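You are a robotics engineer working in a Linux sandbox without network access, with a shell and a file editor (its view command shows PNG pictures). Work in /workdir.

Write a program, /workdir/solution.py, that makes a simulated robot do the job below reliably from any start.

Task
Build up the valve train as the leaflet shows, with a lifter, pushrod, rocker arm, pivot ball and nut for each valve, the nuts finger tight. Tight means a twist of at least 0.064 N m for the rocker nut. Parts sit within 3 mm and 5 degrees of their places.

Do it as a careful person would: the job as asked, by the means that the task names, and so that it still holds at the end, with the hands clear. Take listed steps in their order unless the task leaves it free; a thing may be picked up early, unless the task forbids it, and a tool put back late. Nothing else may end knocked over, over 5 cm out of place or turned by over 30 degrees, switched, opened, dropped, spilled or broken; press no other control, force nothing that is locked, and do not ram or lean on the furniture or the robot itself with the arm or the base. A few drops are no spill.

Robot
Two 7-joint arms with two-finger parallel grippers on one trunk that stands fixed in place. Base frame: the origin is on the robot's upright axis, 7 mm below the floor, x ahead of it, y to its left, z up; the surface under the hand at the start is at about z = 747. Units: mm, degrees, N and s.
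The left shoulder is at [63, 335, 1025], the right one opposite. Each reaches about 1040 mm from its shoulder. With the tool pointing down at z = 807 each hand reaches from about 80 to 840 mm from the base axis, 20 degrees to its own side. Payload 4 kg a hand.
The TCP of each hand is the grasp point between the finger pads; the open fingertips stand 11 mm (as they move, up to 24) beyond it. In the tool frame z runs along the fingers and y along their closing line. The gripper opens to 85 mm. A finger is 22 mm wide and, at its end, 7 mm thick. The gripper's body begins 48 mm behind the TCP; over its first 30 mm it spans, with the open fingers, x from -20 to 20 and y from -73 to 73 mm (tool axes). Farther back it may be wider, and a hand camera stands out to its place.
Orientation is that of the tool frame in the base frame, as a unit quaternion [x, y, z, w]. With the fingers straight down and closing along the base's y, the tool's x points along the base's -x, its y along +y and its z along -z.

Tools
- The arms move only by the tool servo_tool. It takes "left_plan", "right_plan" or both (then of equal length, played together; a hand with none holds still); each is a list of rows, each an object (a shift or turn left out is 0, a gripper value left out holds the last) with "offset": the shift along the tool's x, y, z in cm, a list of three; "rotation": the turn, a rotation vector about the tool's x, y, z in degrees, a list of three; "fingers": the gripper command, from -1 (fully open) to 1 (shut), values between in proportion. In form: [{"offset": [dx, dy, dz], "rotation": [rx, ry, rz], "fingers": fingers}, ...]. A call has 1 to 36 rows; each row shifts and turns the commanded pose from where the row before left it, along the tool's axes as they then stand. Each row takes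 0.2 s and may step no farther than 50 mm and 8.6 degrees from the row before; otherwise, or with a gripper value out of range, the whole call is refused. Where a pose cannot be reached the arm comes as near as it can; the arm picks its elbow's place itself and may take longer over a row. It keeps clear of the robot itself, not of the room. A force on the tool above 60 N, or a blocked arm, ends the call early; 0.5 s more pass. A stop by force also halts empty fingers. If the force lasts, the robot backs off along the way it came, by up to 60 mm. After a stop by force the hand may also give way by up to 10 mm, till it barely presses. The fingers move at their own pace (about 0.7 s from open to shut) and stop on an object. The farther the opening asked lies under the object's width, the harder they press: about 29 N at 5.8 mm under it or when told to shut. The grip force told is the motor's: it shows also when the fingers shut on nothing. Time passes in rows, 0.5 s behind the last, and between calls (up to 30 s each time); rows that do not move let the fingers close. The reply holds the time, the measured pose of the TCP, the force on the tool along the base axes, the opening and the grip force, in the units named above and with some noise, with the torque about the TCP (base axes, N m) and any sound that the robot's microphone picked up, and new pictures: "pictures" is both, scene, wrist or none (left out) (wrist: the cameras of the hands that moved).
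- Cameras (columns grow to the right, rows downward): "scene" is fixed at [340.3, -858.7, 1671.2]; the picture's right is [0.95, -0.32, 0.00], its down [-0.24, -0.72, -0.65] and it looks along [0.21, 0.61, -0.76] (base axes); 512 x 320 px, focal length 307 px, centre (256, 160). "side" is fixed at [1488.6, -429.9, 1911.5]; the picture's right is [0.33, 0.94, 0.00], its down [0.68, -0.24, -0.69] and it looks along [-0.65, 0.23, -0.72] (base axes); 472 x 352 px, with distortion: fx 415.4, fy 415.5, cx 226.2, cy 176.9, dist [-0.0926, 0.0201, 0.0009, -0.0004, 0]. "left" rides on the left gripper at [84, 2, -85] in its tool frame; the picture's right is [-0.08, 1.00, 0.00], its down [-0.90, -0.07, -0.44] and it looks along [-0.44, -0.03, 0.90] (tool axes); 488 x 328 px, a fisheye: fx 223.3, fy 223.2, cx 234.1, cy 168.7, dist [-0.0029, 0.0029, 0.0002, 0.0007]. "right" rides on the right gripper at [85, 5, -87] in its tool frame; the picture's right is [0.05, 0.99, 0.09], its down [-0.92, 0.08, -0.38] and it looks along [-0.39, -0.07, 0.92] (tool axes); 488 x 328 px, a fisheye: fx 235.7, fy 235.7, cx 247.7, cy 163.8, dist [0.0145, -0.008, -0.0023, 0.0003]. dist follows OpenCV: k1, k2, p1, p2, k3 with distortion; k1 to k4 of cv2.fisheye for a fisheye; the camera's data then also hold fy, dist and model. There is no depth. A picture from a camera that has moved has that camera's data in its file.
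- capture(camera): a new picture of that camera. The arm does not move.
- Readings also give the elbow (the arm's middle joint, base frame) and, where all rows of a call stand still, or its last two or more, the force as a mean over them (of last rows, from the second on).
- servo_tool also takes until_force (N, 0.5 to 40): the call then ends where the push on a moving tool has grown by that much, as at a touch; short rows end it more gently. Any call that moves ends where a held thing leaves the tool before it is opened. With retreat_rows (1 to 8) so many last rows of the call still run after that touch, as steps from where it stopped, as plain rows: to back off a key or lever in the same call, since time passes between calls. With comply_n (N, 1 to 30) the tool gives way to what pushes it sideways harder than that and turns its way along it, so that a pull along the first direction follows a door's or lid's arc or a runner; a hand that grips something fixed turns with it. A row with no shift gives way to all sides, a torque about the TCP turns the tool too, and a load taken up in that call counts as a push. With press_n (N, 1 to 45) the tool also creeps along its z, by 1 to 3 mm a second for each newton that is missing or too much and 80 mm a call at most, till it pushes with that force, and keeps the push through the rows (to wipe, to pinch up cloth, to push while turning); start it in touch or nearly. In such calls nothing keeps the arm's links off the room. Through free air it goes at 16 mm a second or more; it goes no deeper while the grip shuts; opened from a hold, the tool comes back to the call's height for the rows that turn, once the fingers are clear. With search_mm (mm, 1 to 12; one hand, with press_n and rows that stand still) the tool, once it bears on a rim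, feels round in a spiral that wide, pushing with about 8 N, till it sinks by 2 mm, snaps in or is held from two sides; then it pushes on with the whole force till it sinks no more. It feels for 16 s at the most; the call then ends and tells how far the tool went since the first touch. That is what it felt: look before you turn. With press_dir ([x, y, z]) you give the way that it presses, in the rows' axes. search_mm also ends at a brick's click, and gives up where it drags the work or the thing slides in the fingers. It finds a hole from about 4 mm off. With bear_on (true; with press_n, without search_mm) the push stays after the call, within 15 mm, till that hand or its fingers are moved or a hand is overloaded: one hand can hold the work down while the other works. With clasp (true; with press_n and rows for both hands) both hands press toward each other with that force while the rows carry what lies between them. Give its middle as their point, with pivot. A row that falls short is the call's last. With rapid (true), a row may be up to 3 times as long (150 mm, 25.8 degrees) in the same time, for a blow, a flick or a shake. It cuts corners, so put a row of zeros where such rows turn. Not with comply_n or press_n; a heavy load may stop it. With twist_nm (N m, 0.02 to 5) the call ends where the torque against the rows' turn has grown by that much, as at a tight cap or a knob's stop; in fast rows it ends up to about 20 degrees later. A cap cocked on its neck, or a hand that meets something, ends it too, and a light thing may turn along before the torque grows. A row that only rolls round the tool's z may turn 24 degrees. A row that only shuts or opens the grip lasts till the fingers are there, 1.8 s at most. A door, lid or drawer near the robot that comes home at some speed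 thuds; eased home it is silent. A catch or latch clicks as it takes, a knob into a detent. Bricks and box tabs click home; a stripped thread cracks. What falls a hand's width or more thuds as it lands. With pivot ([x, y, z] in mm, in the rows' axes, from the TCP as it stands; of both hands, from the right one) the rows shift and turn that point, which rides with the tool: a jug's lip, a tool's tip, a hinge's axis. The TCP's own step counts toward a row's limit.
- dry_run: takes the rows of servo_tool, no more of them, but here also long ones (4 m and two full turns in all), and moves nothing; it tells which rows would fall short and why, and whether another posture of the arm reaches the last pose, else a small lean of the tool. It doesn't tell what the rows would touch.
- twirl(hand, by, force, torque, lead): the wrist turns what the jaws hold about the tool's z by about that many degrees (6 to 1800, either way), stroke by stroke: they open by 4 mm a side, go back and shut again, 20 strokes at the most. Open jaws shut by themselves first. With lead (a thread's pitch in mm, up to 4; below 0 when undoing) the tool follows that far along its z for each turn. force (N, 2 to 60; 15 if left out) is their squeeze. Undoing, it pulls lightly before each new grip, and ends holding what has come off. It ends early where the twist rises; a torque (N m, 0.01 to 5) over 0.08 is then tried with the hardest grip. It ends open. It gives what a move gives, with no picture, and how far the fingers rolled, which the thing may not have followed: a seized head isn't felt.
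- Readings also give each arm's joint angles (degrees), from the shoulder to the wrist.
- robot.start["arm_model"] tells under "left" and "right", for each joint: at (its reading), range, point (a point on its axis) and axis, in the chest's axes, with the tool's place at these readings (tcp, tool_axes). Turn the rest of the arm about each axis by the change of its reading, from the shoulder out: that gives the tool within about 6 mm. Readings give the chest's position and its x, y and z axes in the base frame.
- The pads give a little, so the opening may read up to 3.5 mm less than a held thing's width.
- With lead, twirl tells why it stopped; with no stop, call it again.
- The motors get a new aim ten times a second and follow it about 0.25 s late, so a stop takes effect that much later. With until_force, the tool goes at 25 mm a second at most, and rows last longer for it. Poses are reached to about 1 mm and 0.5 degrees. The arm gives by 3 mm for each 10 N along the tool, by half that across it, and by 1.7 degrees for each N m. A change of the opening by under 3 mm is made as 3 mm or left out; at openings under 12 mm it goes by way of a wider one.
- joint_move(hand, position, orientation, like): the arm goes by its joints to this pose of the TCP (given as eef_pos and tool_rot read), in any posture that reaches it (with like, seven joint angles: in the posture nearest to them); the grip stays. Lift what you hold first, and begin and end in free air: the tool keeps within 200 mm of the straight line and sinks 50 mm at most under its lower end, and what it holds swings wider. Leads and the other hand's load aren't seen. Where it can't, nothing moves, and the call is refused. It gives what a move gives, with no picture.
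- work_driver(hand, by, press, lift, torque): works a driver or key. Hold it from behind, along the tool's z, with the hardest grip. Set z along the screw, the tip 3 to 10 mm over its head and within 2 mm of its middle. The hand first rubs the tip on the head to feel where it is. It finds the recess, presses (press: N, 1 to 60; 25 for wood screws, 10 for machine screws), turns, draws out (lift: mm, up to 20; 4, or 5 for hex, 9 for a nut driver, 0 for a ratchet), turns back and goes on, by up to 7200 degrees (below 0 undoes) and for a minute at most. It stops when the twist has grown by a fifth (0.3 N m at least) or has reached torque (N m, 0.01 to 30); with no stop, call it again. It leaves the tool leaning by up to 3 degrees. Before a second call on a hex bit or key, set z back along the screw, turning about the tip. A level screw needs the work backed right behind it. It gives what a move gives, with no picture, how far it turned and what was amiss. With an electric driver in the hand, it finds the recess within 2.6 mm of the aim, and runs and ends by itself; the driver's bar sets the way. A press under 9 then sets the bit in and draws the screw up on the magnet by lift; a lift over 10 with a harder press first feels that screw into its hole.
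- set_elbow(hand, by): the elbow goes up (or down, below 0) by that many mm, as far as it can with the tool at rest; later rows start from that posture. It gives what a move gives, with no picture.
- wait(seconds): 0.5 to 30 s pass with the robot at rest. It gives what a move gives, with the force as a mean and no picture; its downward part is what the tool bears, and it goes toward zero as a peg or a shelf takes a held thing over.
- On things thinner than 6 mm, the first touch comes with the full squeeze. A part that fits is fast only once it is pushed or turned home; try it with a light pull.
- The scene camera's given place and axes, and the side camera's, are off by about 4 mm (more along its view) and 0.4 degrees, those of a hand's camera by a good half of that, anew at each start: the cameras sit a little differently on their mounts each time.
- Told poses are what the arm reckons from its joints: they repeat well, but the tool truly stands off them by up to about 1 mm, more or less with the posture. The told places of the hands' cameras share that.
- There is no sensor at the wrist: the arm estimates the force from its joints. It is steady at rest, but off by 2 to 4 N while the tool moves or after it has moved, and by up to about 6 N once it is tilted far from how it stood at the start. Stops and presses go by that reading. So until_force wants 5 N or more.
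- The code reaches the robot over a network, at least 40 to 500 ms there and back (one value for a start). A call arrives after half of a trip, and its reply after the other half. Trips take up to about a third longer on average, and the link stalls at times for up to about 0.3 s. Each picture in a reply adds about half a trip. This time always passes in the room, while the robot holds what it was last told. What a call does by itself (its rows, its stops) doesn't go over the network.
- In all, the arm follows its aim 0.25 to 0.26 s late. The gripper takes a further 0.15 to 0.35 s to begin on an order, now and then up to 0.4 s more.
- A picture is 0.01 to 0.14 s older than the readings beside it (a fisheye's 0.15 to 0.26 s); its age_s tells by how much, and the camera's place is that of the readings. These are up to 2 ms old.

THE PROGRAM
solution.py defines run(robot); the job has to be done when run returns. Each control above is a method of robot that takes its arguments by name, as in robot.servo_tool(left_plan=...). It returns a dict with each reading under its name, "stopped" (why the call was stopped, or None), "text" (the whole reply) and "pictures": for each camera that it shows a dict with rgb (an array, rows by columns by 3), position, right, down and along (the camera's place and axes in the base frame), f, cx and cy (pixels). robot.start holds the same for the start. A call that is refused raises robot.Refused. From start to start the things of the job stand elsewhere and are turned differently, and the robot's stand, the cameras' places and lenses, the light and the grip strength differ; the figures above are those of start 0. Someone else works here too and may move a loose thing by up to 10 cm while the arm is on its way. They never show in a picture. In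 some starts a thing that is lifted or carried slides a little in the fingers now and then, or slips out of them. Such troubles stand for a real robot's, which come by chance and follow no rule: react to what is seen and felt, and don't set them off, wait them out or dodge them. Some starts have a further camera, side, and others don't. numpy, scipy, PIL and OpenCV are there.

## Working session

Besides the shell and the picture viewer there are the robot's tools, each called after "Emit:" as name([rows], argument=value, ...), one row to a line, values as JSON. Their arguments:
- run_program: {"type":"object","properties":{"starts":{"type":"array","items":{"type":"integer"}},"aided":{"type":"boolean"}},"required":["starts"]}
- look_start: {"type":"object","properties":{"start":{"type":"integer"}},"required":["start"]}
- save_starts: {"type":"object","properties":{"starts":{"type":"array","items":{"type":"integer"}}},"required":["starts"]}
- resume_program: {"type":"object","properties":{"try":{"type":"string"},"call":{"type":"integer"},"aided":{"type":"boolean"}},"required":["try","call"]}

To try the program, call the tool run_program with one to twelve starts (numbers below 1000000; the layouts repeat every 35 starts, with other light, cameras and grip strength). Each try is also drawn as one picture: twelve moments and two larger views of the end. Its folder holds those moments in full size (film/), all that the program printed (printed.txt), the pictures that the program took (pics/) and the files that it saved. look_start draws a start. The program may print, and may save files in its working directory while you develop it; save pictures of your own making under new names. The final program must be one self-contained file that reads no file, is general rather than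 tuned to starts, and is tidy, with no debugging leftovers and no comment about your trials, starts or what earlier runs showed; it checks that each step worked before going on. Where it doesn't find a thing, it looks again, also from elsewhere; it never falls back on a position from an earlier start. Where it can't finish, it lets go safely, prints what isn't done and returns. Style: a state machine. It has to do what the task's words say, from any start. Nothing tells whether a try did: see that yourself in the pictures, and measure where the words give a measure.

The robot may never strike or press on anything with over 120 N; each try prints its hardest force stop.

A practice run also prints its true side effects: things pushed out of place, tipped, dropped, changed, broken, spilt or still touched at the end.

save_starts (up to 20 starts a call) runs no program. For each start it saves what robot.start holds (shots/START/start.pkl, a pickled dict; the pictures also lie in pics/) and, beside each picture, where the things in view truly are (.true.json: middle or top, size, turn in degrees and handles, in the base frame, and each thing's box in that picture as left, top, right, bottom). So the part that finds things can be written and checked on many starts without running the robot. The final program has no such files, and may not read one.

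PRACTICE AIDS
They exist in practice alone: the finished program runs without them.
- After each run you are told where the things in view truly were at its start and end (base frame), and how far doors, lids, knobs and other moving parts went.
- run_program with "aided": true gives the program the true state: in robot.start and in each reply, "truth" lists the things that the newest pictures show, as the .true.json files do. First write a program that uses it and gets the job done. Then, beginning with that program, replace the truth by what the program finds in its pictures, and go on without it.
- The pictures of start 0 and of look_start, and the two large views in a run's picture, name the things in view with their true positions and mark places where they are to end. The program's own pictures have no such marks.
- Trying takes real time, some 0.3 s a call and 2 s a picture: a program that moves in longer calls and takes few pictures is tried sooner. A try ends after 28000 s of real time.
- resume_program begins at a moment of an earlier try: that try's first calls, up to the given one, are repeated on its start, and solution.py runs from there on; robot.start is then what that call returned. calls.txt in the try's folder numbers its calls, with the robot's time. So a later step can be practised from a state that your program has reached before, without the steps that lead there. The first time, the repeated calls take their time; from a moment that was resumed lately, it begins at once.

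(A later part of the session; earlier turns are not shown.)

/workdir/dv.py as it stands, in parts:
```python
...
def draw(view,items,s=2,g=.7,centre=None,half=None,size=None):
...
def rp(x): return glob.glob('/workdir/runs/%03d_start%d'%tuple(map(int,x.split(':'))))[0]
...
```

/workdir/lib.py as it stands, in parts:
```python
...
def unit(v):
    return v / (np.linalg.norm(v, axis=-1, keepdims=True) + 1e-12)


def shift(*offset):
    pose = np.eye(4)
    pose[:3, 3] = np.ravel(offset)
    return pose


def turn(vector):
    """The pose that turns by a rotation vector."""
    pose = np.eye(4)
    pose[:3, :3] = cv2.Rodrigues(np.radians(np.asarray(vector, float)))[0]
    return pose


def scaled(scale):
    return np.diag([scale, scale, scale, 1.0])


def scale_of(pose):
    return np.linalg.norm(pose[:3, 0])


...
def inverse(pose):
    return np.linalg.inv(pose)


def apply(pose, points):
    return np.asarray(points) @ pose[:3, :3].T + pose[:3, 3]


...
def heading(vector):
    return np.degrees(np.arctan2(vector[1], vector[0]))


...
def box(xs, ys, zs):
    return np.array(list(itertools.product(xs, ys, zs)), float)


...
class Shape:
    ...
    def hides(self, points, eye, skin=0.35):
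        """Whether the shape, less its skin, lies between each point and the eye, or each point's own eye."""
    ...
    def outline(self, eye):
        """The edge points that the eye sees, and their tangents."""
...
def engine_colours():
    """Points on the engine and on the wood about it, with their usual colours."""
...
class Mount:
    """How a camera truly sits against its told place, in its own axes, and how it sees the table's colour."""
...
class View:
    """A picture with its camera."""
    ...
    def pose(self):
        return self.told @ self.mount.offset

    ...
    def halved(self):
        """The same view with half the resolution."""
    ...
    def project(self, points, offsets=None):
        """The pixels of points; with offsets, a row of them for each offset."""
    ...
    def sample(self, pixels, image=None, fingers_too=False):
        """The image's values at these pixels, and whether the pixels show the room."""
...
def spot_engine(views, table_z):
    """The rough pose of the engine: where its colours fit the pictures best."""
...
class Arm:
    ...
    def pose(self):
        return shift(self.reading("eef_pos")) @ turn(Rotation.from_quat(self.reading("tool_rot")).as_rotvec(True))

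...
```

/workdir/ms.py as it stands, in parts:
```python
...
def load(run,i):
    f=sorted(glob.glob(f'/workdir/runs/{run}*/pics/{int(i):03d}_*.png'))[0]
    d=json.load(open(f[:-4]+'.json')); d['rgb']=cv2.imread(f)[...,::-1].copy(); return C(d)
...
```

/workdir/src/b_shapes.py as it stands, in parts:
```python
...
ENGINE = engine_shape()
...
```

View /workdir/v/a.png

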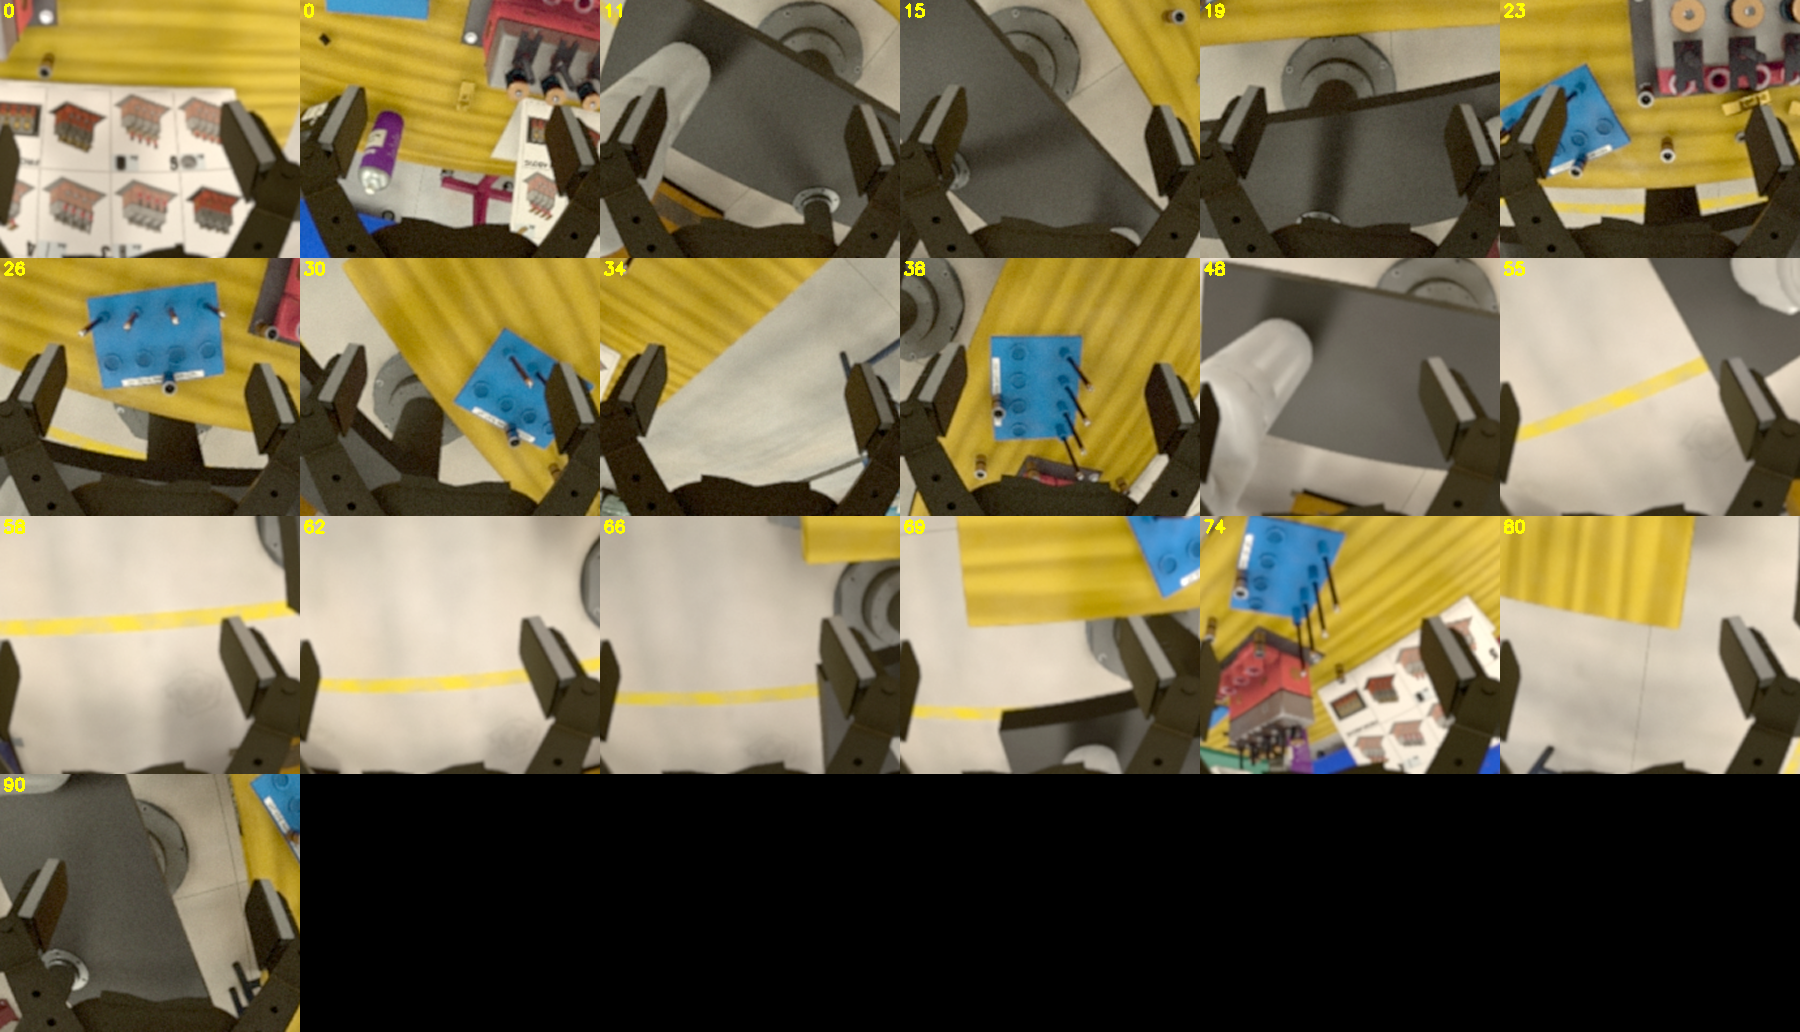

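```bash
cd /workdir && cat > t70.py <<'E'
from dv import *
def pic(path):
    d=json.load(open(path[:-4]+'.json')); d['rgb']=cv2.imread(path)[...,::-1]; return d
R=rp('50:143')
V=[View(pic(f'{R}/pics/000_{c}.png'),Mount()) for c in('scene','right','left','side')]
t=time.time(); E,sc=spot_engine(V[:3],740); print(E[:3,3],heading(E[:3,0]),sc,time.time()-t)
for v in V:
    e,s=spot_engine([v],740); print(e[:3,3],heading(e[:3,0]),s)
ims=[cv2.resize(draw(v,[(ENGINE,E)]),(900,600)) for v in V]
cv2.imwrite('v/a.png',np.vstack([np.hstack(ims[:2]),np.hstack(ims[2:])]))
E
python t70.py; grep -n "def engine_colours" -A32 src/b_shapes.py; ls shots | wc -l
```

```text
[360. 315. 730.] 14.999999999999998 0.8427929807469026 2.4230308532714844
[ 525. -155.  730.] -6.000000000000001 0.5210299244833928
[ 425. -665.  750.] 0.0 0.35610931382013805
[695.  90. 730.] -9.0 0.3753656316916728
[ 505. -590.  740.] 39.0 0.420986086676639
33:def engine_colours():
34-    """Points on the engine and on the wood about it, with their usual colours."""
35-    wood = box((-125, -105, 100, 125), range(-140, 141, 35), (0,))
36-    rims = np.vstack([polygon(SPRING_X, y, SPRING_TOP, 9, 4) for y in VALVE_YS])
37-    groups = [(faces(*PLATE, 22), (50, 48, 48)), (faces(*SHELF, 24), (125, 48, 22)),
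38-              (faces(*BLOCK, 24), (135, 50, 20)), (faces(*HEAD, 22), (90, 84, 74)), (wood, (190, 140, 70)),
39-              (box((-24, -10, 4), VALVE_YS, (GUIDE_TOP,)), (35, 33, 33)), (rims, (160, 135, 65))]
40-    return np.vstack([p for p, _ in groups]), np.vstack([np.tile(c, (len(p), 1)) for p, c in groups])
41-
42-
43-def tray_shape(length, fittings):
44-    """A tray with rows (x, radius, height) of rings, sleeves or pegs."""
45-    xs, ys = (-length / 2, length / 2), (-99.5, 99.5)
46-    posts = [post(x, y, radius, (TRAY_TOP, TRAY_TOP + height), 8)
47-             for x, radius, height in fittings for y in SLEEVES[:, 1]]
48-    return Shape([box(xs, ys, (0, TRAY_TOP)), *posts], rims=[rectangle(xs, ys, z, 10) for z in (0, TRAY_TOP)])
49-
50-
51-ENGINE = engine_shape()
52-ENGINE_BULK = Shape([box((-18, 68), (-113, 113), (0, 161)), box((-40, 50), (-96, 96), (161, 200)),
53-                     box((-78, -17), (-100, 100), (0, 58))])
54-TRAY_TOP = 10.0
55-SLEEVES = box((46,), (-76, -25.3, 25.3, 76), (TRAY_TOP,))
56-TRAYS = (tray_shape(150, [(-28, 15, 6), (46, 8, 35)]), tray_shape(219, [(57, 3, 5), (-17, 3, 5), (-68, 3, 5)]))
57-
58-# ---------------------------------------------------------------------------- the gripper
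59-
60-OPEN = 85.0
61-
62-
63-def tip_reach(gap):
64-    """How far the fingertips stand beyond the TCP at this opening."""
65-    return np.sqrt(57.5 ** 2 - (gap / 2 - 5.5) ** 2) - 33
36
```

View /workdir/v/a.png

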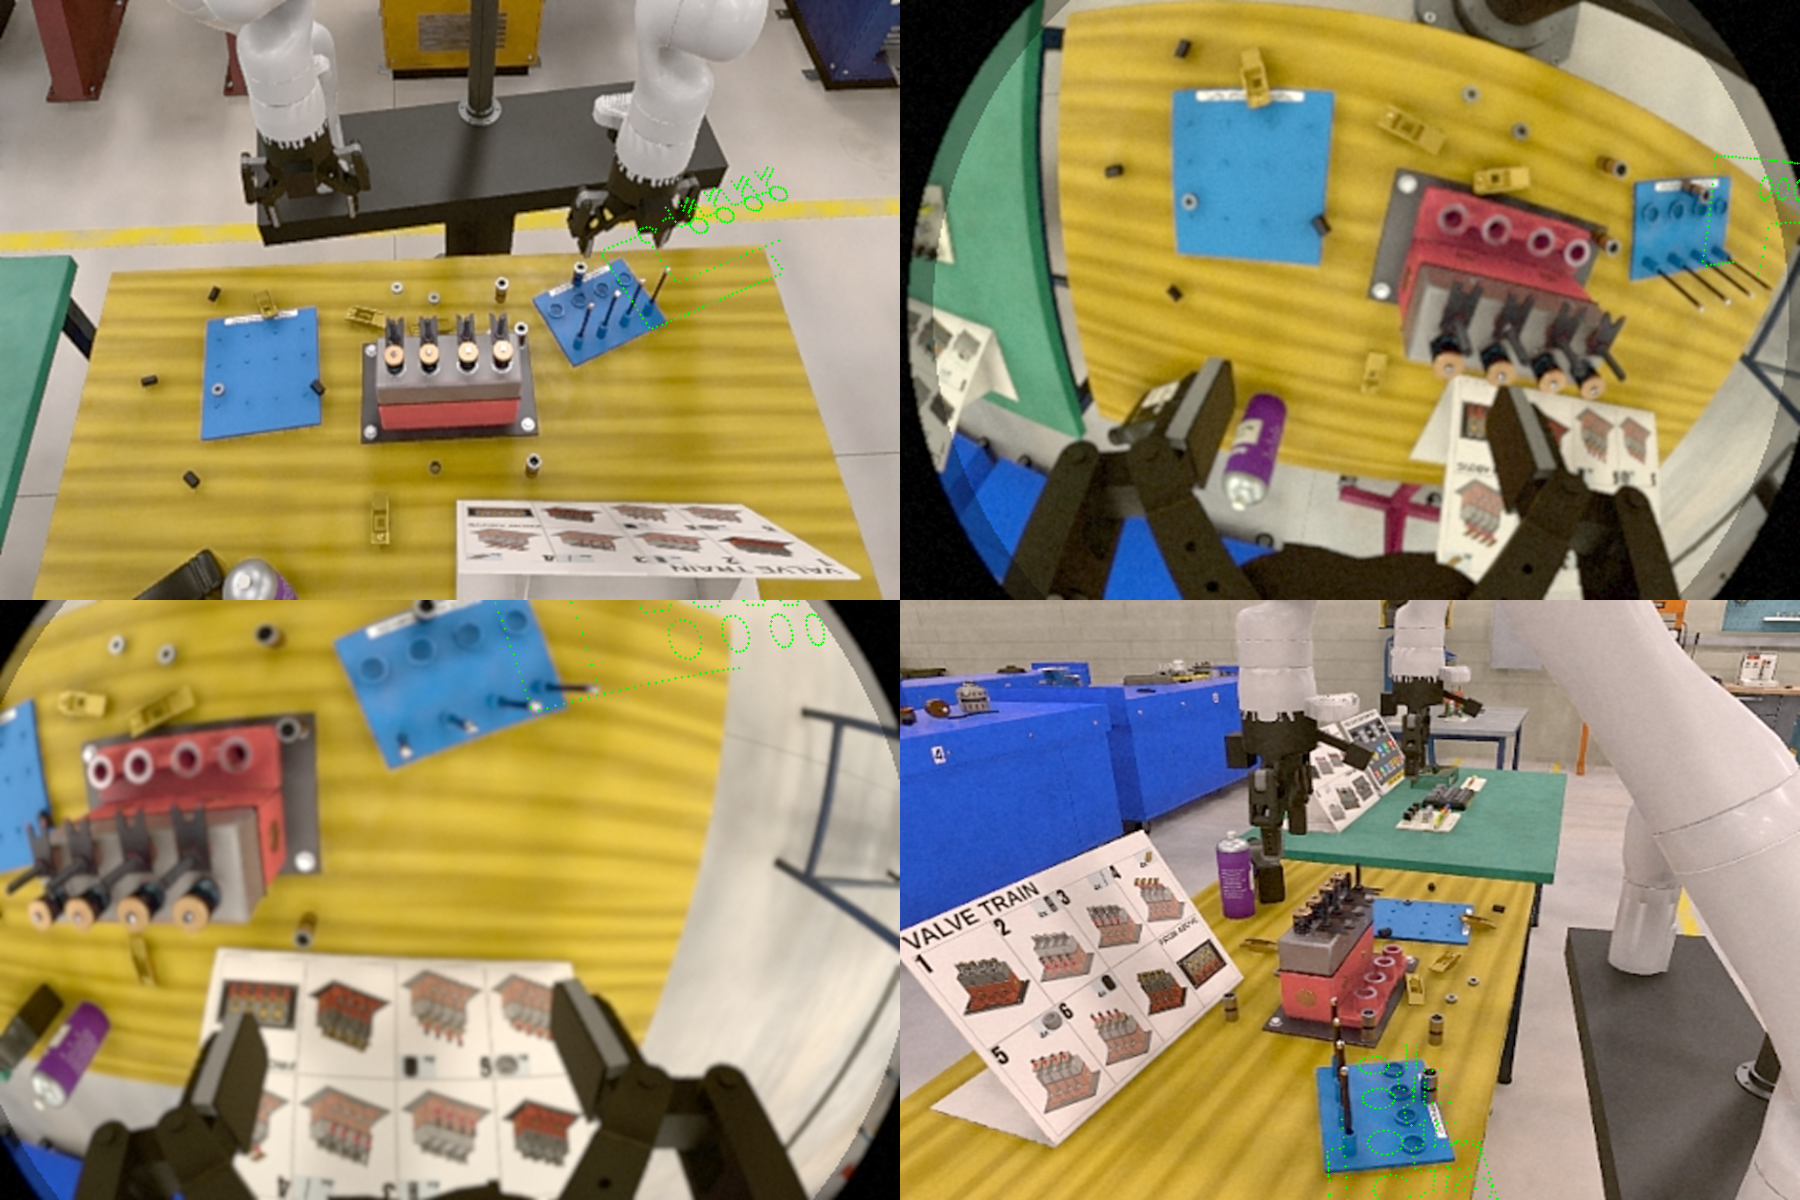

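```bash
cd /workdir && sed -n 1,32p src/b_shapes.py && grep -n "first_view" -B3 -A3 src/d_arm.py | head -40; cat > t71.py <<'E'
from dv import *
import multiprocessing as mp
def pic(path):
    d=json.load(open(path[:-4]+'.json')); d['rgb']=cv2.imread(path)[...,::-1]; return d
DIRS={}
for p in sorted(glob.glob('runs/*_start*')):
    if all(os.path.exists(f'{p}/pics/000_{c}.png') for c in('scene','right','left')):
        s=int(p.split('start')[1].split('_')[0]); DIRS.setdefault(s,p)
for p in glob.glob('shots/*'): DIRS[int(p.split('/')[1])]=p
def views(s,cams=('scene','right','left')):
    return [View(pic(f'{DIRS[s]}/pics/000_{c}.png'),Mount()) for c in cams if os.path.exists(f'{DIRS[s]}/pics/000_{c}.png')]
def one(s):
    cv2.setNumThreads(1)
    E,sc=spot_engine(views(s),740); return s,E,sc
if __name__=='__main__':
    print(len(DIRS))
    with mp.Pool(2) as P: R=P.map(one,sorted(DIRS))
    pickle.dump(R,open('cache/spot.pkl','wb'))
    for l in range(35):
        print(l,' '.join('%d:(%d,%d,%d|%.2f)'%(s,E[0,3],E[1,3],heading(E[:3,0]),sc) for s,E,sc in R if s%35==l))
E
OMP_NUM_THREADS=1 python t71.py
```

```text
# ---------------------------------------------------------------------------- the engine

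# The engine's frame lies on the table midway between the studs; x runs from bores to valves.
VALVE_YS = (-81.5, -29.2, 29.2, 81.5)
BORE_X, BORE_TOP, STUD_TOP, SPRING_X, SPRING_TOP, GUIDE_TOP = -60.4, 61.0, 231.5, 36.5, 201.5, 176.8
PLATE = ((-94.8, 85.6), (-150.4, 150.4), (0, 8))
SHELF = ((-83.4, -17), (-112.5, 112.5), (8, 24))
BLOCK = ((-17.5, 67), (-112.5, 112.5), (8, 101))
HEAD = ((-18, 67.5), (-113, 113), (101, 161))
BOLTS = box((-78.2, 69), (-134, 134), (8,))


def engine_shape():
    solids = [box(*PLATE), box(*SHELF), box(*BLOCK), box(*HEAD), box((-66, -54), (-81, 81), (20, 50))]
    edges = [rectangle((-19, 68.2), (-114, 114), 101.2, 14)]
    for y in VALVE_YS:
        guide = [(-36, y - 14.3), (12.5, y - 14.3), (12.5, y + 14.3), (-36, y + 14.3)]
        solids += [post(BORE_X, y, 17.5, (20, BORE_TOP)), post(0, y, 13, (161, 174), 8),
                   box((-40, 12.5), (y - 14.3, y + 14.3), (174, GUIDE_TOP)),
                   post(0, y, 4.8, (GUIDE_TOP, STUD_TOP), 8), post(SPRING_X, y, 14.4, (161, SPRING_TOP))]
        edges += [ring(BORE_X, y, BORE_TOP, 17.5, 16), ring(SPRING_X, y, SPRING_TOP, 14.4, 20),
                  flanks(0, y, 4.8, (192, 228), 6), chain([(*corner, GUIDE_TOP) for corner in guide], 8)]
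    return Shape(solids, edges, [rectangle(*PLATE[:2], z, 10) for z in PLATE[2]])


def faces(xs, ys, zs, spacing):
    """Points spread over the top and the sides of a box."""
    limits = (xs, ys, zs)
    inner = [np.arange(a + (b - a) % spacing / 2, b, spacing) for a, b in limits]
    return np.vstack([box(*inner[:axis], limits[axis][axis == 2:], *inner[axis + 1:]) for axis in range(3)])


51-        self.shoulder = np.array([*model["point"][0][:2], 0]) + link.readings["chest position"]
52-        mirror = np.sign(np.dot(model["axis"][6], model["tool_axes"][2]))
53-        self.signs = np.array([-mirror, 1, mirror, 1, mirror, 1, mirror])
54:        self.first_view = View(link.readings["pictures"][side], self.mount, self.pose)
55:        self.camera = inverse(self.pose) @ self.first_view.told
56-
57-    def reading(self, name):
58-        return np.array(self.link.readings[f"{self.side}_{name}"], float)
155
0 0:(620,-160,3|1.96) 35:(620,-150,3|1.77) 70:(620,-160,3|2.08) 105:(625,-165,3|2.24) 140:(620,-160,3|1.99)
1 1:(470,-105,-3|2.29) 36:(475,-110,0|1.86) 71:(465,-105,-3|1.93) 106:(465,-115,0|1.68) 141:(475,-105,0|1.79)
2 2:(600,-85,2|2.09) 37:(600,-80,3|1.99) 72:(605,-85,3|2.23) 107:(610,-85,3|2.13) 142:(595,-80,3|2.08)
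3 3:(530,-155,-6|2.12) 38:(525,-155,-6|1.87) 73:(530,-155,-6|2.03) 108:(530,-160,-6|1.94) 143:(360,315,14|0.84)
4 4:(470,-55,3|2.17) 39:(465,-55,3|2.11) 74:(470,-55,3|2.10) 109:(465,-60,3|2.07) 144:(470,-60,3|2.15)
5 5:(535,-70,-3|2.19) 40:(540,-65,-3|1.75) 75:(530,-80,-3|1.87) 110:(535,-65,-3|2.10) 145:(535,-70,-3|2.09)
6 6:(510,255,6|1.96) 41:(510,260,6|1.96) 76:(510,255,6|2.00) 111:(515,255,3|1.95) 146:(510,260,6|1.79)
7 7:(635,-165,-6|2.08) 42:(625,-165,-6|1.88) 77:(635,-165,-6|2.12) 112:(630,-160,-6|2.11) 147:(635,-170,-6|1.87)
8 8:(500,-190,-3|1.72) 43:(500,-195,-3|2.37) 78:(500,-190,-3|1.93) 113:(500,-190,-3|2.09) 148:(500,-195,-3|1.95)
9 9:(465,20,0|1.91) 44:(460,10,0|1.72) 79:(470,10,0|2.11) 114:(470,15,0|2.15) 149:(465,15,0|2.18)
10 10:(580,5,0|1.79) 45:(580,5,0|2.23) 80:(580,5,3|2.10) 115:(585,5,0|2.01) 150:(585,0,3|2.16)
11 11:(490,-5,0|1.86) 46:(485,-5,0|2.07) 81:(490,-10,-3|1.98) 116:(485,-5,0|1.90) 151:(490,-10,0|2.03)
12 12:(545,-365,0|2.12) 47:(550,-365,3|2.09) 82:(540,-355,0|1.87) 117:(545,-365,0|2.00) 152:(540,-360,0|2.04)
13 13:(690,-10,0|2.02) 48:(685,-15,0|1.95) 83:(690,-10,0|2.08) 118:(690,-15,0|1.91) 153:(690,-10,0|2.13)
14 14:(660,-120,6|2.03) 49:(660,-120,6|1.80) 84:(655,-120,6|2.01) 119:(650,-115,6|1.87) 154:(650,-115,6|1.94)
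15 15:(515,20,-3|2.05) 50:(510,30,-3|2.19) 85:(510,30,-3|1.92) 120:(515,25,-3|2.14)
16 16:(505,-215,-3|2.28) 51:(500,-215,-2|2.10) 86:(500,-215,-3|2.00) 121:(505,-225,-3|2.20)
17 17:(485,-45,0|2.15) 52:(485,-50,-3|2.10) 87:(485,-55,0|2.09) 122:(485,-55,0|1.83)
18 18:(520,-10,6|2.13) 53:(520,-10,6|1.85) 88:(520,-5,6|1.79) 123:(525,-10,6|2.25)
19 19:(545,100,-6|2.06) 54:(545,100,-6|1.92) 89:(545,105,-6|2.22) 124:(545,100,-6|2.00)
20 20:(500,-65,-6|1.85) 55:(505,-65,-6|2.15) 90:(500,-55,-6|1.82) 125:(505,-60,-6|1.84)
21 21:(470,-155,-3|2.01) 56:(470,-150,-3|2.16) 91:(475,-155,-2|2.09) 126:(475,-150,-2|2.23)
22 22:(560,-170,3|2.05) 57:(565,-175,3|2.23) 92:(560,-170,3|2.05) 127:(560,-175,3|2.18)
23 23:(590,-225,-3|2.33) 58:(590,-220,-3|2.29) 93:(595,-225,-6|2.14) 128:(600,-220,-3|2.15)
24 24:(510,-185,3|2.26) 59:(510,-185,3|2.03) 94:(510,-185,3|2.24) 129:(510,-180,3|1.77)
25 25:(460,45,0|2.11) 60:(460,45,0|2.14) 95:(465,45,0|1.96) 130:(460,50,0|1.92)
26 26:(565,-5,0|2.26) 61:(565,-10,0|2.16) 96:(560,-10,0|2.06) 131:(555,-5,0|1.99)
27 27:(470,-15,3|1.96) 62:(470,-5,3|2.23) 97:(470,-10,2|2.13) 132:(470,-15,3|1.54)
28 28:(510,-185,0|2.15) 63:(500,-170,0|2.09) 98:(505,-180,2|2.00) 133:(505,-175,0|1.76)
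29 29:(510,-80,-3|1.83) 64:(510,-85,-3|1.69) 99:(505,-80,-3|1.99) 134:(510,-80,-6|2.05)
30 30:(605,-90,6|2.06) 65:(610,-85,6|1.92) 100:(605,-80,6|1.99) 135:(605,-80,6|2.17)
31 31:(540,-120,-3|2.33) 66:(535,-120,-3|2.10) 101:(535,-115,-3|2.34) 136:(540,-115,-3|2.29)
32 32:(505,5,6|2.12) 67:(505,5,6|2.17) 102:(505,0,6|1.60) 137:(505,5,6|2.09)
33 33:(520,-35,-3|2.27) 68:(515,-40,-3|1.90) 103:(515,-35,-3|2.28) 138:(520,-35,-3|2.19)
34 34:(485,-100,-3|2.12) 69:(490,-110,-3|2.15) 104:(485,-105,-3|2.10) 139:(485,-100,-3|2.10)
```

```bash
cd /workdir && grep -n "def likeness" -A45 src/g_finding.py | head -80; cat > t72.py <<'E'
from t71 import *
R={s:E for s,E,_ in pickle.load(open('cache/spot.pkl','rb'))}; R[143]=shift(525,-155,735)@turn(-6*Z)
points,colours=engine_colours(); usual=np.log(colours+20.0)
key={(50,48,48):0,(125,48,22):1,(135,50,20):1,(90,84,74):2,(190,140,70):3,(35,33,33):4,(160,135,65):5}
member=np.eye(6)[[key[tuple(c)] for c in colours]]
def scores(V,pose,offsets):
    out=np.zeros((len(V),3,len(offsets)))
    for k,view in enumerate(V):
        eye=apply(inverse(pose), view.pose[:3, 3])
        shown = ~ENGINE.hides(points, eye)
        found, clear = view.sample(view.project(apply(pose, points[shown]) + offsets[:, None]))
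        share = clear[..., None] / (clear.sum(1)[:, None, None] + 1e-6)
        a, b = (c - (c * share).sum(1, keepdims=True) for c in (np.log(found + 20), usual[shown][None]))
        a, b = (c - 0.6 * c.mean(2, keepdims=True) for c in (a, b))
        tot=(a * a * share).sum((1, 2))
        spread = np.sqrt(tot * (b * b * share).sum((1, 2))) + 0.01
        out[k,0]= clear.mean(1) * (a * b * share).sum((1, 2)) / spread
        m=member[shown].T
        out[k,1]=clear.mean(1)*((m@(a*share))**2/(m@share+1e-6)).sum((1,2))/(tot+0.01)
        p,t=ENGINE.outline(eye); p,t=apply(pose,p),t@pose[:3,:3].T
        uv=view.project(p,offsets); d=unit(view.project(p+t,offsets)-uv)
        g,cl=view.sample(uv,view.half.grain) if 0 else view.half.sample(view.half.project(p,offsets),view.half.grain)
        out[k,2]=(cl*-(g[...,0]*(d[...,0]**2-d[...,1]**2)+g[...,1]*2*d[...,0]*d[...,1])).mean(1)
    return out
cells = [shift(x, y, 740) @ turn(yaw * Z) for x in range(350, 851, 150) for y in range(-600, 601, 150) for yaw in range(-45, 46, 15)]
offs=box(range(-60, 66, 25), range(-60, 66, 25), (0,))
def one(s):
    cv2.setNumThreads(1)
    V=views(s)
    for v in V: v.half=v.halved().halved()
    return s,np.float32([scores(V,c,offs) for c in cells])
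if __name__=='__main__':
    with mp.Pool(2) as P: S=dict(P.map(one,sorted(DIRS)))
    pickle.dump(S,open('cache/spot2.pkl','wb'))
E
time OMP_NUM_THREADS=1 python t72.py
```

```text
53:def likeness(views, kind, pose, offsets=np.zeros((1, 3)), open_to=1.0):
54-    """How much the views look like this part at each offset, from about 0 to 1."""
55-    edges, finish, weights = np.moveaxis([evidence(view, kind, pose, offsets) for view in views], 1, 0)
56-    weights = weights * open_to
57-    weights /= weights.sum(0) + 0.08
58-    return (edges * weights).sum(0) * (0.3 + 0.7 * (finish * weights).sum(0)) / kind.clarity
59-
60-
61-def best_views(views, points, count):
62-    """The nearest views that show the points."""
63-    def merit(view):
64-        shown = view.sample(view.project(points))[1]
65-        shown[shown] = view.unscreened(points[shown])
66-        return shown.mean() / np.linalg.norm(view.eye - points.mean(0)) ** 2
67-
68-    rated = sorted(((merit(view), i) for i, view in enumerate(views)), reverse=True)
69-    return [views[i] for value, i in rated[:count] if value > 0]
70-
71-
72-def refine(views, part, reaches, leeway=(5, 5, 3, 8, 8, 20)):
73-    """The part, moved onto its edges in the pictures."""
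74-    def place(values):
75-        return shift(values[:3]) @ turn_about(part.centre, values[3:]) @ part.pose
76-
77-    def sights(values):
78-        pose = place(values)
79-        return [(view, part.kind.shape, camera @ pose) for view, camera in zip(views, cameras)]
80-
81-    cameras = [inverse(view.pose) for view in views]
82-    pose = place(align(sights, np.zeros(6), leeway, reaches))
83-    return Part(part.kind, pose, likeness(views, part.kind, pose)[0])
84-
85-
86-def marked_cells(views, table, cells, height, images):
87-    """The cells over which, at this height, most of the nearer views show a mark in their images."""
88-    total, weights = 0, 1e-3
89-    points, to_engine = cells + height * Z, inverse(table.engine)
90-    for view, image in zip(views, images):
91-        values, shown = view.sample(view.project(points), image)
92-        shown[shown] = ~ENGINE_BULK.hides(apply(to_engine, points[shown]), apply(to_engine, view.eye))
93-        weight = shown * (300 / np.linalg.norm(points - view.eye, axis=-1)) ** 4
94-        total, weights = total + weight * np.minimum(values, 1), weights + weight
95-    return cells[total > 0.76 * weights]
96-
97-
98-def promising(views, table, cells, kind, rest):
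real	4m36.383s
user	9m0.928s
sys	0m0.449s
```

```bash
cd /workdir && cat > t73.py <<'E'
from t72 import *
S=pickle.load(open('cache/spot2.pkl','rb'))
xy=np.array(cells)[:,None,:2,3]+offs[None,:,:2]; yaw=np.array([heading(c[:3,0]) for c in cells])[:,None]
for w in [(1,0,0),(0,1,0),(0,0,1),(1,1,0),(1,2,0),(1,3,0),(0,1,1),(1,1,1),(1,2,1),(1,3,1),(1,3,2)]:
    M=[]
    for s,a in S.items():
        sc=np.einsum('cvmo,m->co',a,np.array(w)/sum(w)); d=np.linalg.norm(xy-R[s][:2,3],axis=2)
        good=(d<26)&(abs(yaw-heading(R[s][:3,0]))<13)
        M.append((sc[good].max()/sc[d>70].max(),sc[good].max()/sc[~good].max(),s))
    print(w,'median %.2f'%np.median([m[0] for m in M]),[('%.2f'%m[0],m[2]) for m in sorted(M)[:4]],'near',[('%.2f'%m[1],m[2]) for m in sorted(M,key=lambda m:m[1])[:3]])
E
python t73.py
```

```text
(1, 0, 0) median 1.76 [('0.64', 143), ('1.16', 102), ('1.16', 108), ('1.21', 3)] near [('0.64', 143), ('1.02', 28), ('1.06', 108)]
(0, 1, 0) median 1.05 [('0.64', 38), ('0.66', 73), ('0.66', 3), ('0.67', 98)] near [('0.64', 38), ('0.66', 73), ('0.66', 3)]
(0, 0, 1) median 1.54 [('0.72', 91), ('0.87', 73), ('0.90', 121), ('0.92', 37)] near [('0.72', 91), ('0.85', 73), ('0.88', 23)]
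(1, 1, 0) median 1.82 [('0.80', 143), ('1.16', 3), ('1.19', 91), ('1.21', 102)] near [('0.80', 143), ('0.99', 132), ('1.06', 124)]
(1, 2, 0) median 1.65 [('0.75', 143), ('0.99', 3), ('1.01', 38), ('1.02', 91)] near [('0.75', 143), ('0.98', 132), ('0.99', 3)]
(1, 3, 0) median 1.50 [('0.73', 143), ('0.89', 38), ('0.89', 3), ('0.92', 73)] near [('0.73', 143), ('0.89', 38), ('0.89', 3)]
(0, 1, 1) median 1.40 [('0.79', 73), ('0.82', 91), ('0.83', 143), ('0.84', 3)] near [('0.79', 73), ('0.82', 91), ('0.83', 143)]
(1, 1, 1) median 1.98 [('0.91', 143), ('1.20', 91), ('1.36', 73), ('1.36', 3)] near [('0.91', 143), ('1.05', 132), ('1.06', 2)]
(1, 2, 1) median 1.81 [('0.80', 143), ('1.07', 3), ('1.08', 73), ('1.08', 91)] near [('0.80', 143), ('1.02', 132), ('1.06', 2)]
(1, 3, 1) median 1.62 [('0.77', 143), ('0.94', 3), ('0.96', 73), ('0.99', 38)] near [('0.77', 143), ('0.94', 3), ('0.96', 73)]
(1, 3, 2) median 1.70 [('0.81', 143), ('0.99', 73), ('0.99', 3), ('1.02', 91)] near [('0.81', 143), ('0.99', 73), ('0.99', 3)]
```

```bash
cd /workdir && cat > t74.py <<'E'
from t72 import *
S=pickle.load(open('cache/spot2.pkl','rb'))
ims=[]
for s in (143,108):
    V=views(s)
    for v in V: v.half=v.halved().halved()
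    o=box(range(-20, 21, 5), range(-20, 21, 5), (-10, 0, 10))
    best=max(((sc[:,0].sum(0).max(),sc[:,:,sc[:,0].sum(0).argmax()],shift(o[sc[:,0].sum(0).argmax()])@P) for y in(-3,0,3) for k in(.93,1,1.07) for P in [R[s]@turn(y*Z)@scaled(k/scale_of(R[s]))] for sc in [scores(V,P,o)]),key=lambda t:t[0])
    print(s,best[0],best[2][:3,3],scale_of(best[2]));print(best[1])
    for v in V:
        ims.append(draw(v,[(ENGINE,best[2])],centre=apply(best[2],80*Z),half=90,size=500,g=1))
        sh=~ENGINE.hides(points,apply(inverse(best[2]),v.eye)); f,c=v.sample(v.project(apply(best[2],points)))
        print([np.median(f[(member[:,k]>0)&sh&c],axis=0).astype(int).tolist() for k in range(6)])
cv2.imwrite('v/a.png',np.vstack([np.hstack(ims[:3]),np.hstack(ims[3:])]))
E
python t74.py
```

```text
143 1.4309916779393503 [ 530. -155.  735.] 0.9300000000000002
[[0.45 0.56 0.18]
 [0.49 0.66 0.39]
 [0.49 0.64 0.48]]
[[61, 49, 42], [142, 47, 42], [95, 78, 71], [132, 102, 12], [55, 47, 44], [207, 182, 146]]
[[74, 63, 34], [129, 39, 40], [95, 78, 53], [154, 118, 17], [30, 20, 20], [168, 124, 75]]
[[90, 75, 39], [129, 48, 40], [99, 78, 61], [161, 126, 22], [43, 36, 36], [187, 138, 82]]
108 1.9391624392088715 [ 530. -160.  740.] 0.93
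[[0.58 0.51 0.38]
 [0.66 0.53 0.37]
 [0.7  0.58 0.28]]
[[78, 64, 28], [119, 57, 0], [81, 63, 40], [174, 119, 48], [-9223372036854775808, -9223372036854775808, -9223372036854775808], [198, 181, 98]]
[[65, 57, 33], [100, 53, 2], [86, 70, 35], [209, 148, 59], [31, 23, 17], [171, 144, 54]]
[[58, 50, 36], [110, 54, 2], [72, 61, 44], [197, 136, 64], [30, 25, 19], [183, 134, 60]]
numpy/_core/fromnumeric.py:3860: RuntimeWarning: Mean of empty slice.
  return _methods._mean(a, axis=axis, dtype=dtype,
numpy/_core/_methods.py:136: RuntimeWarning: invalid value encountered in divide
  ret = um.true_divide(
/workdir/t74.py:13: RuntimeWarning: invalid value encountered in cast
  print([np.median(f[(member[:,k]>0)&sh&c],axis=0).astype(int).tolist() for k in range(6)])
```

View /workdir/v/a.png

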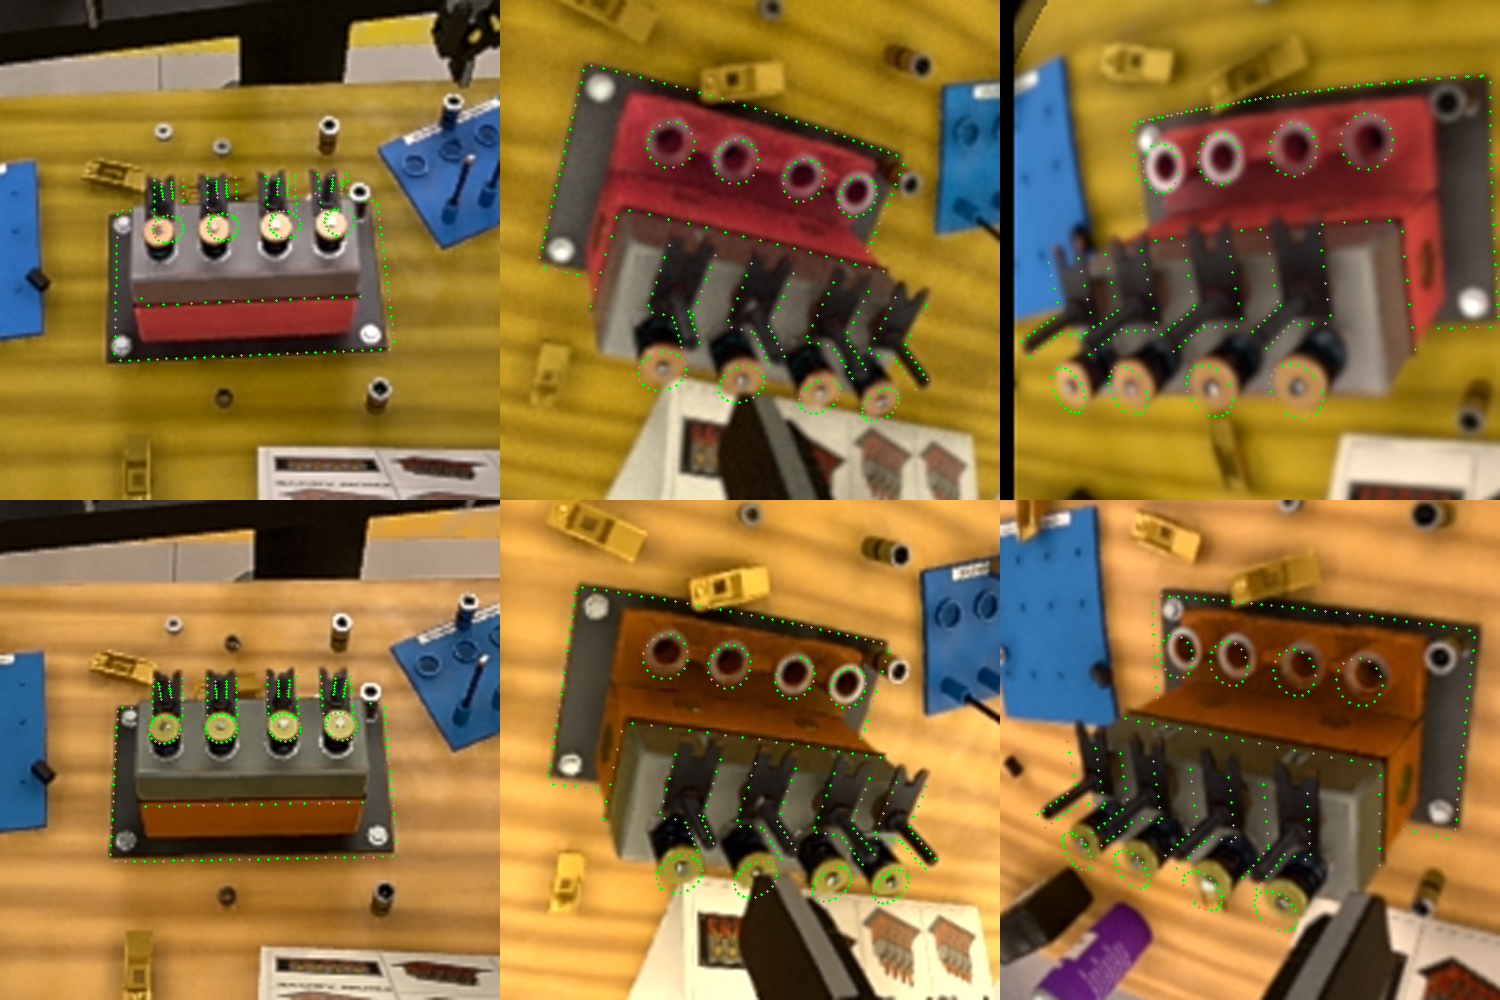

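```bash
cd /workdir && cat > t75.py <<'E'
from t72 import *
ut=np.log(colours+10.0); ut=np.column_stack([ut[:,0]-ut[:,1],ut[:,1]-ut[:,2],ut.max(1)])
def sc2(V,pose,offsets):
    out=np.zeros((len(V),10,len(offsets)))
    for k,view in enumerate(V):
        shown = ~ENGINE.hides(points, apply(inverse(pose), view.eye))
        found, clear = view.sample(view.project(apply(pose, points[shown]), offsets),view.tones)
        share = clear[..., None] / (clear.sum(1)[:, None, None] + 1e-6)
        a, b = (c - (c * share).sum(1, keepdims=True) for c in (found, ut[shown][None]))
        out[k]=np.vstack([(a*b*share).sum(1).T,(a*a*share).sum(1).T,(b*b*share).sum(1).T,clear.mean(1)])
    return out
def one(s):
    cv2.setNumThreads(1)
    V=views(s)
    return s,np.float16([sc2(V,c,offs) for c in cells])
if __name__=='__main__':
    if not os.path.exists('cache/spot3.pkl'):
        with mp.Pool(2) as P: S=dict(P.map(one,sorted(DIRS)))
        pickle.dump(S,open('cache/spot3.pkl','wb'))
    S=pickle.load(open('cache/spot3.pkl','rb')); S2=pickle.load(open('cache/spot2.pkl','rb'))
    xy=np.array(cells)[:,None,:2,3]+offs[None,:,:2]; yaw=np.array([heading(c[:3,0]) for c in cells])[:,None]
    for mode,w,e in [(m,w,e) for m in(0,1) for w in [(1,0,.3),(1,0,.6),(1,0,1),(1,.2,.6),(1,.4,.6),(1,.4,1),(1,.7,1),(1,1,1)] for e in(0,1)]:
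        M=[]; w2=np.array(w)[:,None]**2
        for s,a in S.items():
            a=np.float32(a)
            if mode==0: sc=(a[:,:,9]*(a[:,:,:3]*w2).sum(2)/(np.sqrt((a[:,:,3:6]*w2).sum(2)*(a[:,:,6:9]*w2).sum(2))+.01)).sum(1)
            else: sc=(a[:,:,9]*(np.sqrt(w2)*a[:,:,:3]/(np.sqrt(a[:,:,3:6]*a[:,:,6:9])+.01)).sum(2)).sum(1)/sum(w)
            sc=sc+e*S2[s][:,:,2].sum(1)
            d=np.linalg.norm(xy-R[s][:2,3],axis=2)
            good=(d<26)&(abs(yaw-heading(R[s][:3,0]))<13)
            M.append((sc[good].max()/sc[d>70].max(),sc[good].max()/sc[~good].max(),s))
        print(mode,w,e,'median %.2f'%np.median([m[0] for m in M]),[('%.2f'%m[0],m[2]) for m in sorted(M)[:3]],'near',[('%.2f'%m[1],m[2]) for m in sorted(M,key=lambda m:m[1])[:2]])
E
time OMP_NUM_THREADS=1 python t75.py
```

```text
0 (1, 0, 0.3) 0 median 1.88 [('1.22', 73), ('1.31', 108), ('1.37', 2)] near [('1.00', 27), ('1.00', 108)]
0 (1, 0, 0.3) 1 median 2.13 [('1.37', 73), ('1.47', 108), ('1.47', 7)] near [('1.06', 27), ('1.09', 89)]
0 (1, 0, 0.6) 0 median 1.93 [('1.01', 108), ('1.23', 3), ('1.30', 2)] near [('0.89', 108), ('0.96', 28)]
0 (1, 0, 0.6) 1 median 2.21 [('1.39', 108), ('1.41', 73), ('1.45', 2)] near [('1.03', 108), ('1.07', 89)]
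0 (1, 0, 1) 0 median 1.93 [('0.73', 108), ('1.07', 2), ('1.11', 3)] near [('0.72', 108), ('0.83', 28)]
0 (1, 0, 1) 1 median 2.20 [('1.26', 108), ('1.38', 2), ('1.39', 75)] near [('0.93', 108), ('1.03', 89)]
0 (1, 0.2, 0.6) 0 median 1.93 [('1.01', 108), ('1.21', 3), ('1.32', 143)] near [('0.90', 108), ('0.96', 28)]
0 (1, 0.2, 0.6) 1 median 2.20 [('1.40', 108), ('1.42', 73), ('1.46', 2)] near [('1.04', 108), ('1.07', 89)]
0 (1, 0.4, 0.6) 0 median 1.92 [('1.02', 108), ('1.17', 3), ('1.29', 143)] near [('0.92', 108), ('0.96', 28)]
0 (1, 0.4, 0.6) 1 median 2.19 [('1.42', 108), ('1.45', 73), ('1.49', 42)] near [('1.06', 108), ('1.07', 89)]
0 (1, 0.4, 1) 0 median 1.93 [('0.77', 108), ('1.13', 3), ('1.15', 2)] near [('0.76', 108), ('0.84', 28)]
0 (1, 0.4, 1) 1 median 2.22 [('1.29', 108), ('1.41', 75), ('1.43', 2)] near [('0.96', 108), ('1.03', 89)]
0 (1, 0.7, 1) 0 median 1.92 [('0.83', 108), ('1.14', 3), ('1.20', 2)] near [('0.82', 108), ('0.86', 28)]
0 (1, 0.7, 1) 1 median 2.22 [('1.32', 108), ('1.43', 75), ('1.47', 73)] near [('1.02', 108), ('1.03', 89)]
0 (1, 1, 1) 0 median 1.87 [('0.89', 108), ('0.92', 143), ('1.10', 3)] near [('0.89', 108), ('0.89', 28)]
0 (1, 1, 1) 1 median 2.19 [('1.36', 108), ('1.37', 143), ('1.47', 75)] near [('1.03', 89), ('1.04', 143)]
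1 (1, 0, 0.3) 0 median 1.95 [('1.32', 73), ('1.39', 108), ('1.41', 143)] near [('1.00', 27), ('1.00', 108)]
1 (1, 0, 0.3) 1 median 2.18 [('1.50', 73), ('1.53', 42), ('1.53', 7)] near [('1.06', 27), ('1.07', 89)]
1 (1, 0, 0.6) 0 median 1.98 [('1.26', 108), ('1.40', 143), ('1.40', 42)] near [('0.95', 108), ('0.97', 28)]
1 (1, 0, 0.6) 1 median 2.26 [('1.52', 73), ('1.52', 42), ('1.54', 108)] near [('1.05', 89), ('1.08', 27)]
1 (1, 0, 1) 0 median 1.98 [('1.09', 108), ('1.36', 3), ('1.38', 42)] near [('0.87', 108), ('0.91', 28)]
1 (1, 0, 1) 1 median 2.28 [('1.51', 73), ('1.52', 42), ('1.52', 108)] near [('1.03', 89), ('1.06', 108)]
1 (1, 0.2, 0.6) 0 median 1.95 [('1.26', 108), ('1.41', 143), ('1.42', 42)] near [('0.98', 28), ('0.98', 108)]
1 (1, 0.2, 0.6) 1 median 2.25 [('1.54', 73), ('1.54', 42), ('1.54', 108)] near [('1.05', 89), ('1.09', 2)]
1 (1, 0.4, 0.6) 0 median 1.93 [('1.26', 108), ('1.31', 102), ('1.39', 42)] near [('0.98', 28), ('1.01', 108)]
1 (1, 0.4, 0.6) 1 median 2.22 [('1.55', 108), ('1.55', 73), ('1.56', 42)] near [('1.05', 89), ('1.07', 2)]
1 (1, 0.4, 1) 0 median 1.96 [('1.12', 108), ('1.30', 102), ('1.41', 143)] near [('0.93', 28), ('0.94', 108)]
1 (1, 0.4, 1) 1 median 2.25 [('1.53', 73), ('1.54', 108), ('1.55', 42)] near [('1.03', 89), ('1.08', 2)]
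1 (1, 0.7, 1) 0 median 1.91 [('1.14', 108), ('1.23', 102), ('1.30', 143)] near [('0.94', 28), ('0.97', 108)]
1 (1, 0.7, 1) 1 median 2.21 [('1.54', 30), ('1.54', 108), ('1.55', 73)] near [('1.04', 89), ('1.08', 2)]
1 (1, 1, 1) 0 median 1.89 [('1.13', 143), ('1.15', 108), ('1.16', 36)] near [('0.95', 28), ('0.99', 143)]
1 (1, 1, 1) 1 median 2.18 [('1.49', 54), ('1.52', 143), ('1.53', 30)] near [('1.04', 89), ('1.09', 143)]
real	2m24.350s
user	4m31.147s
sys	0m0.633s
```

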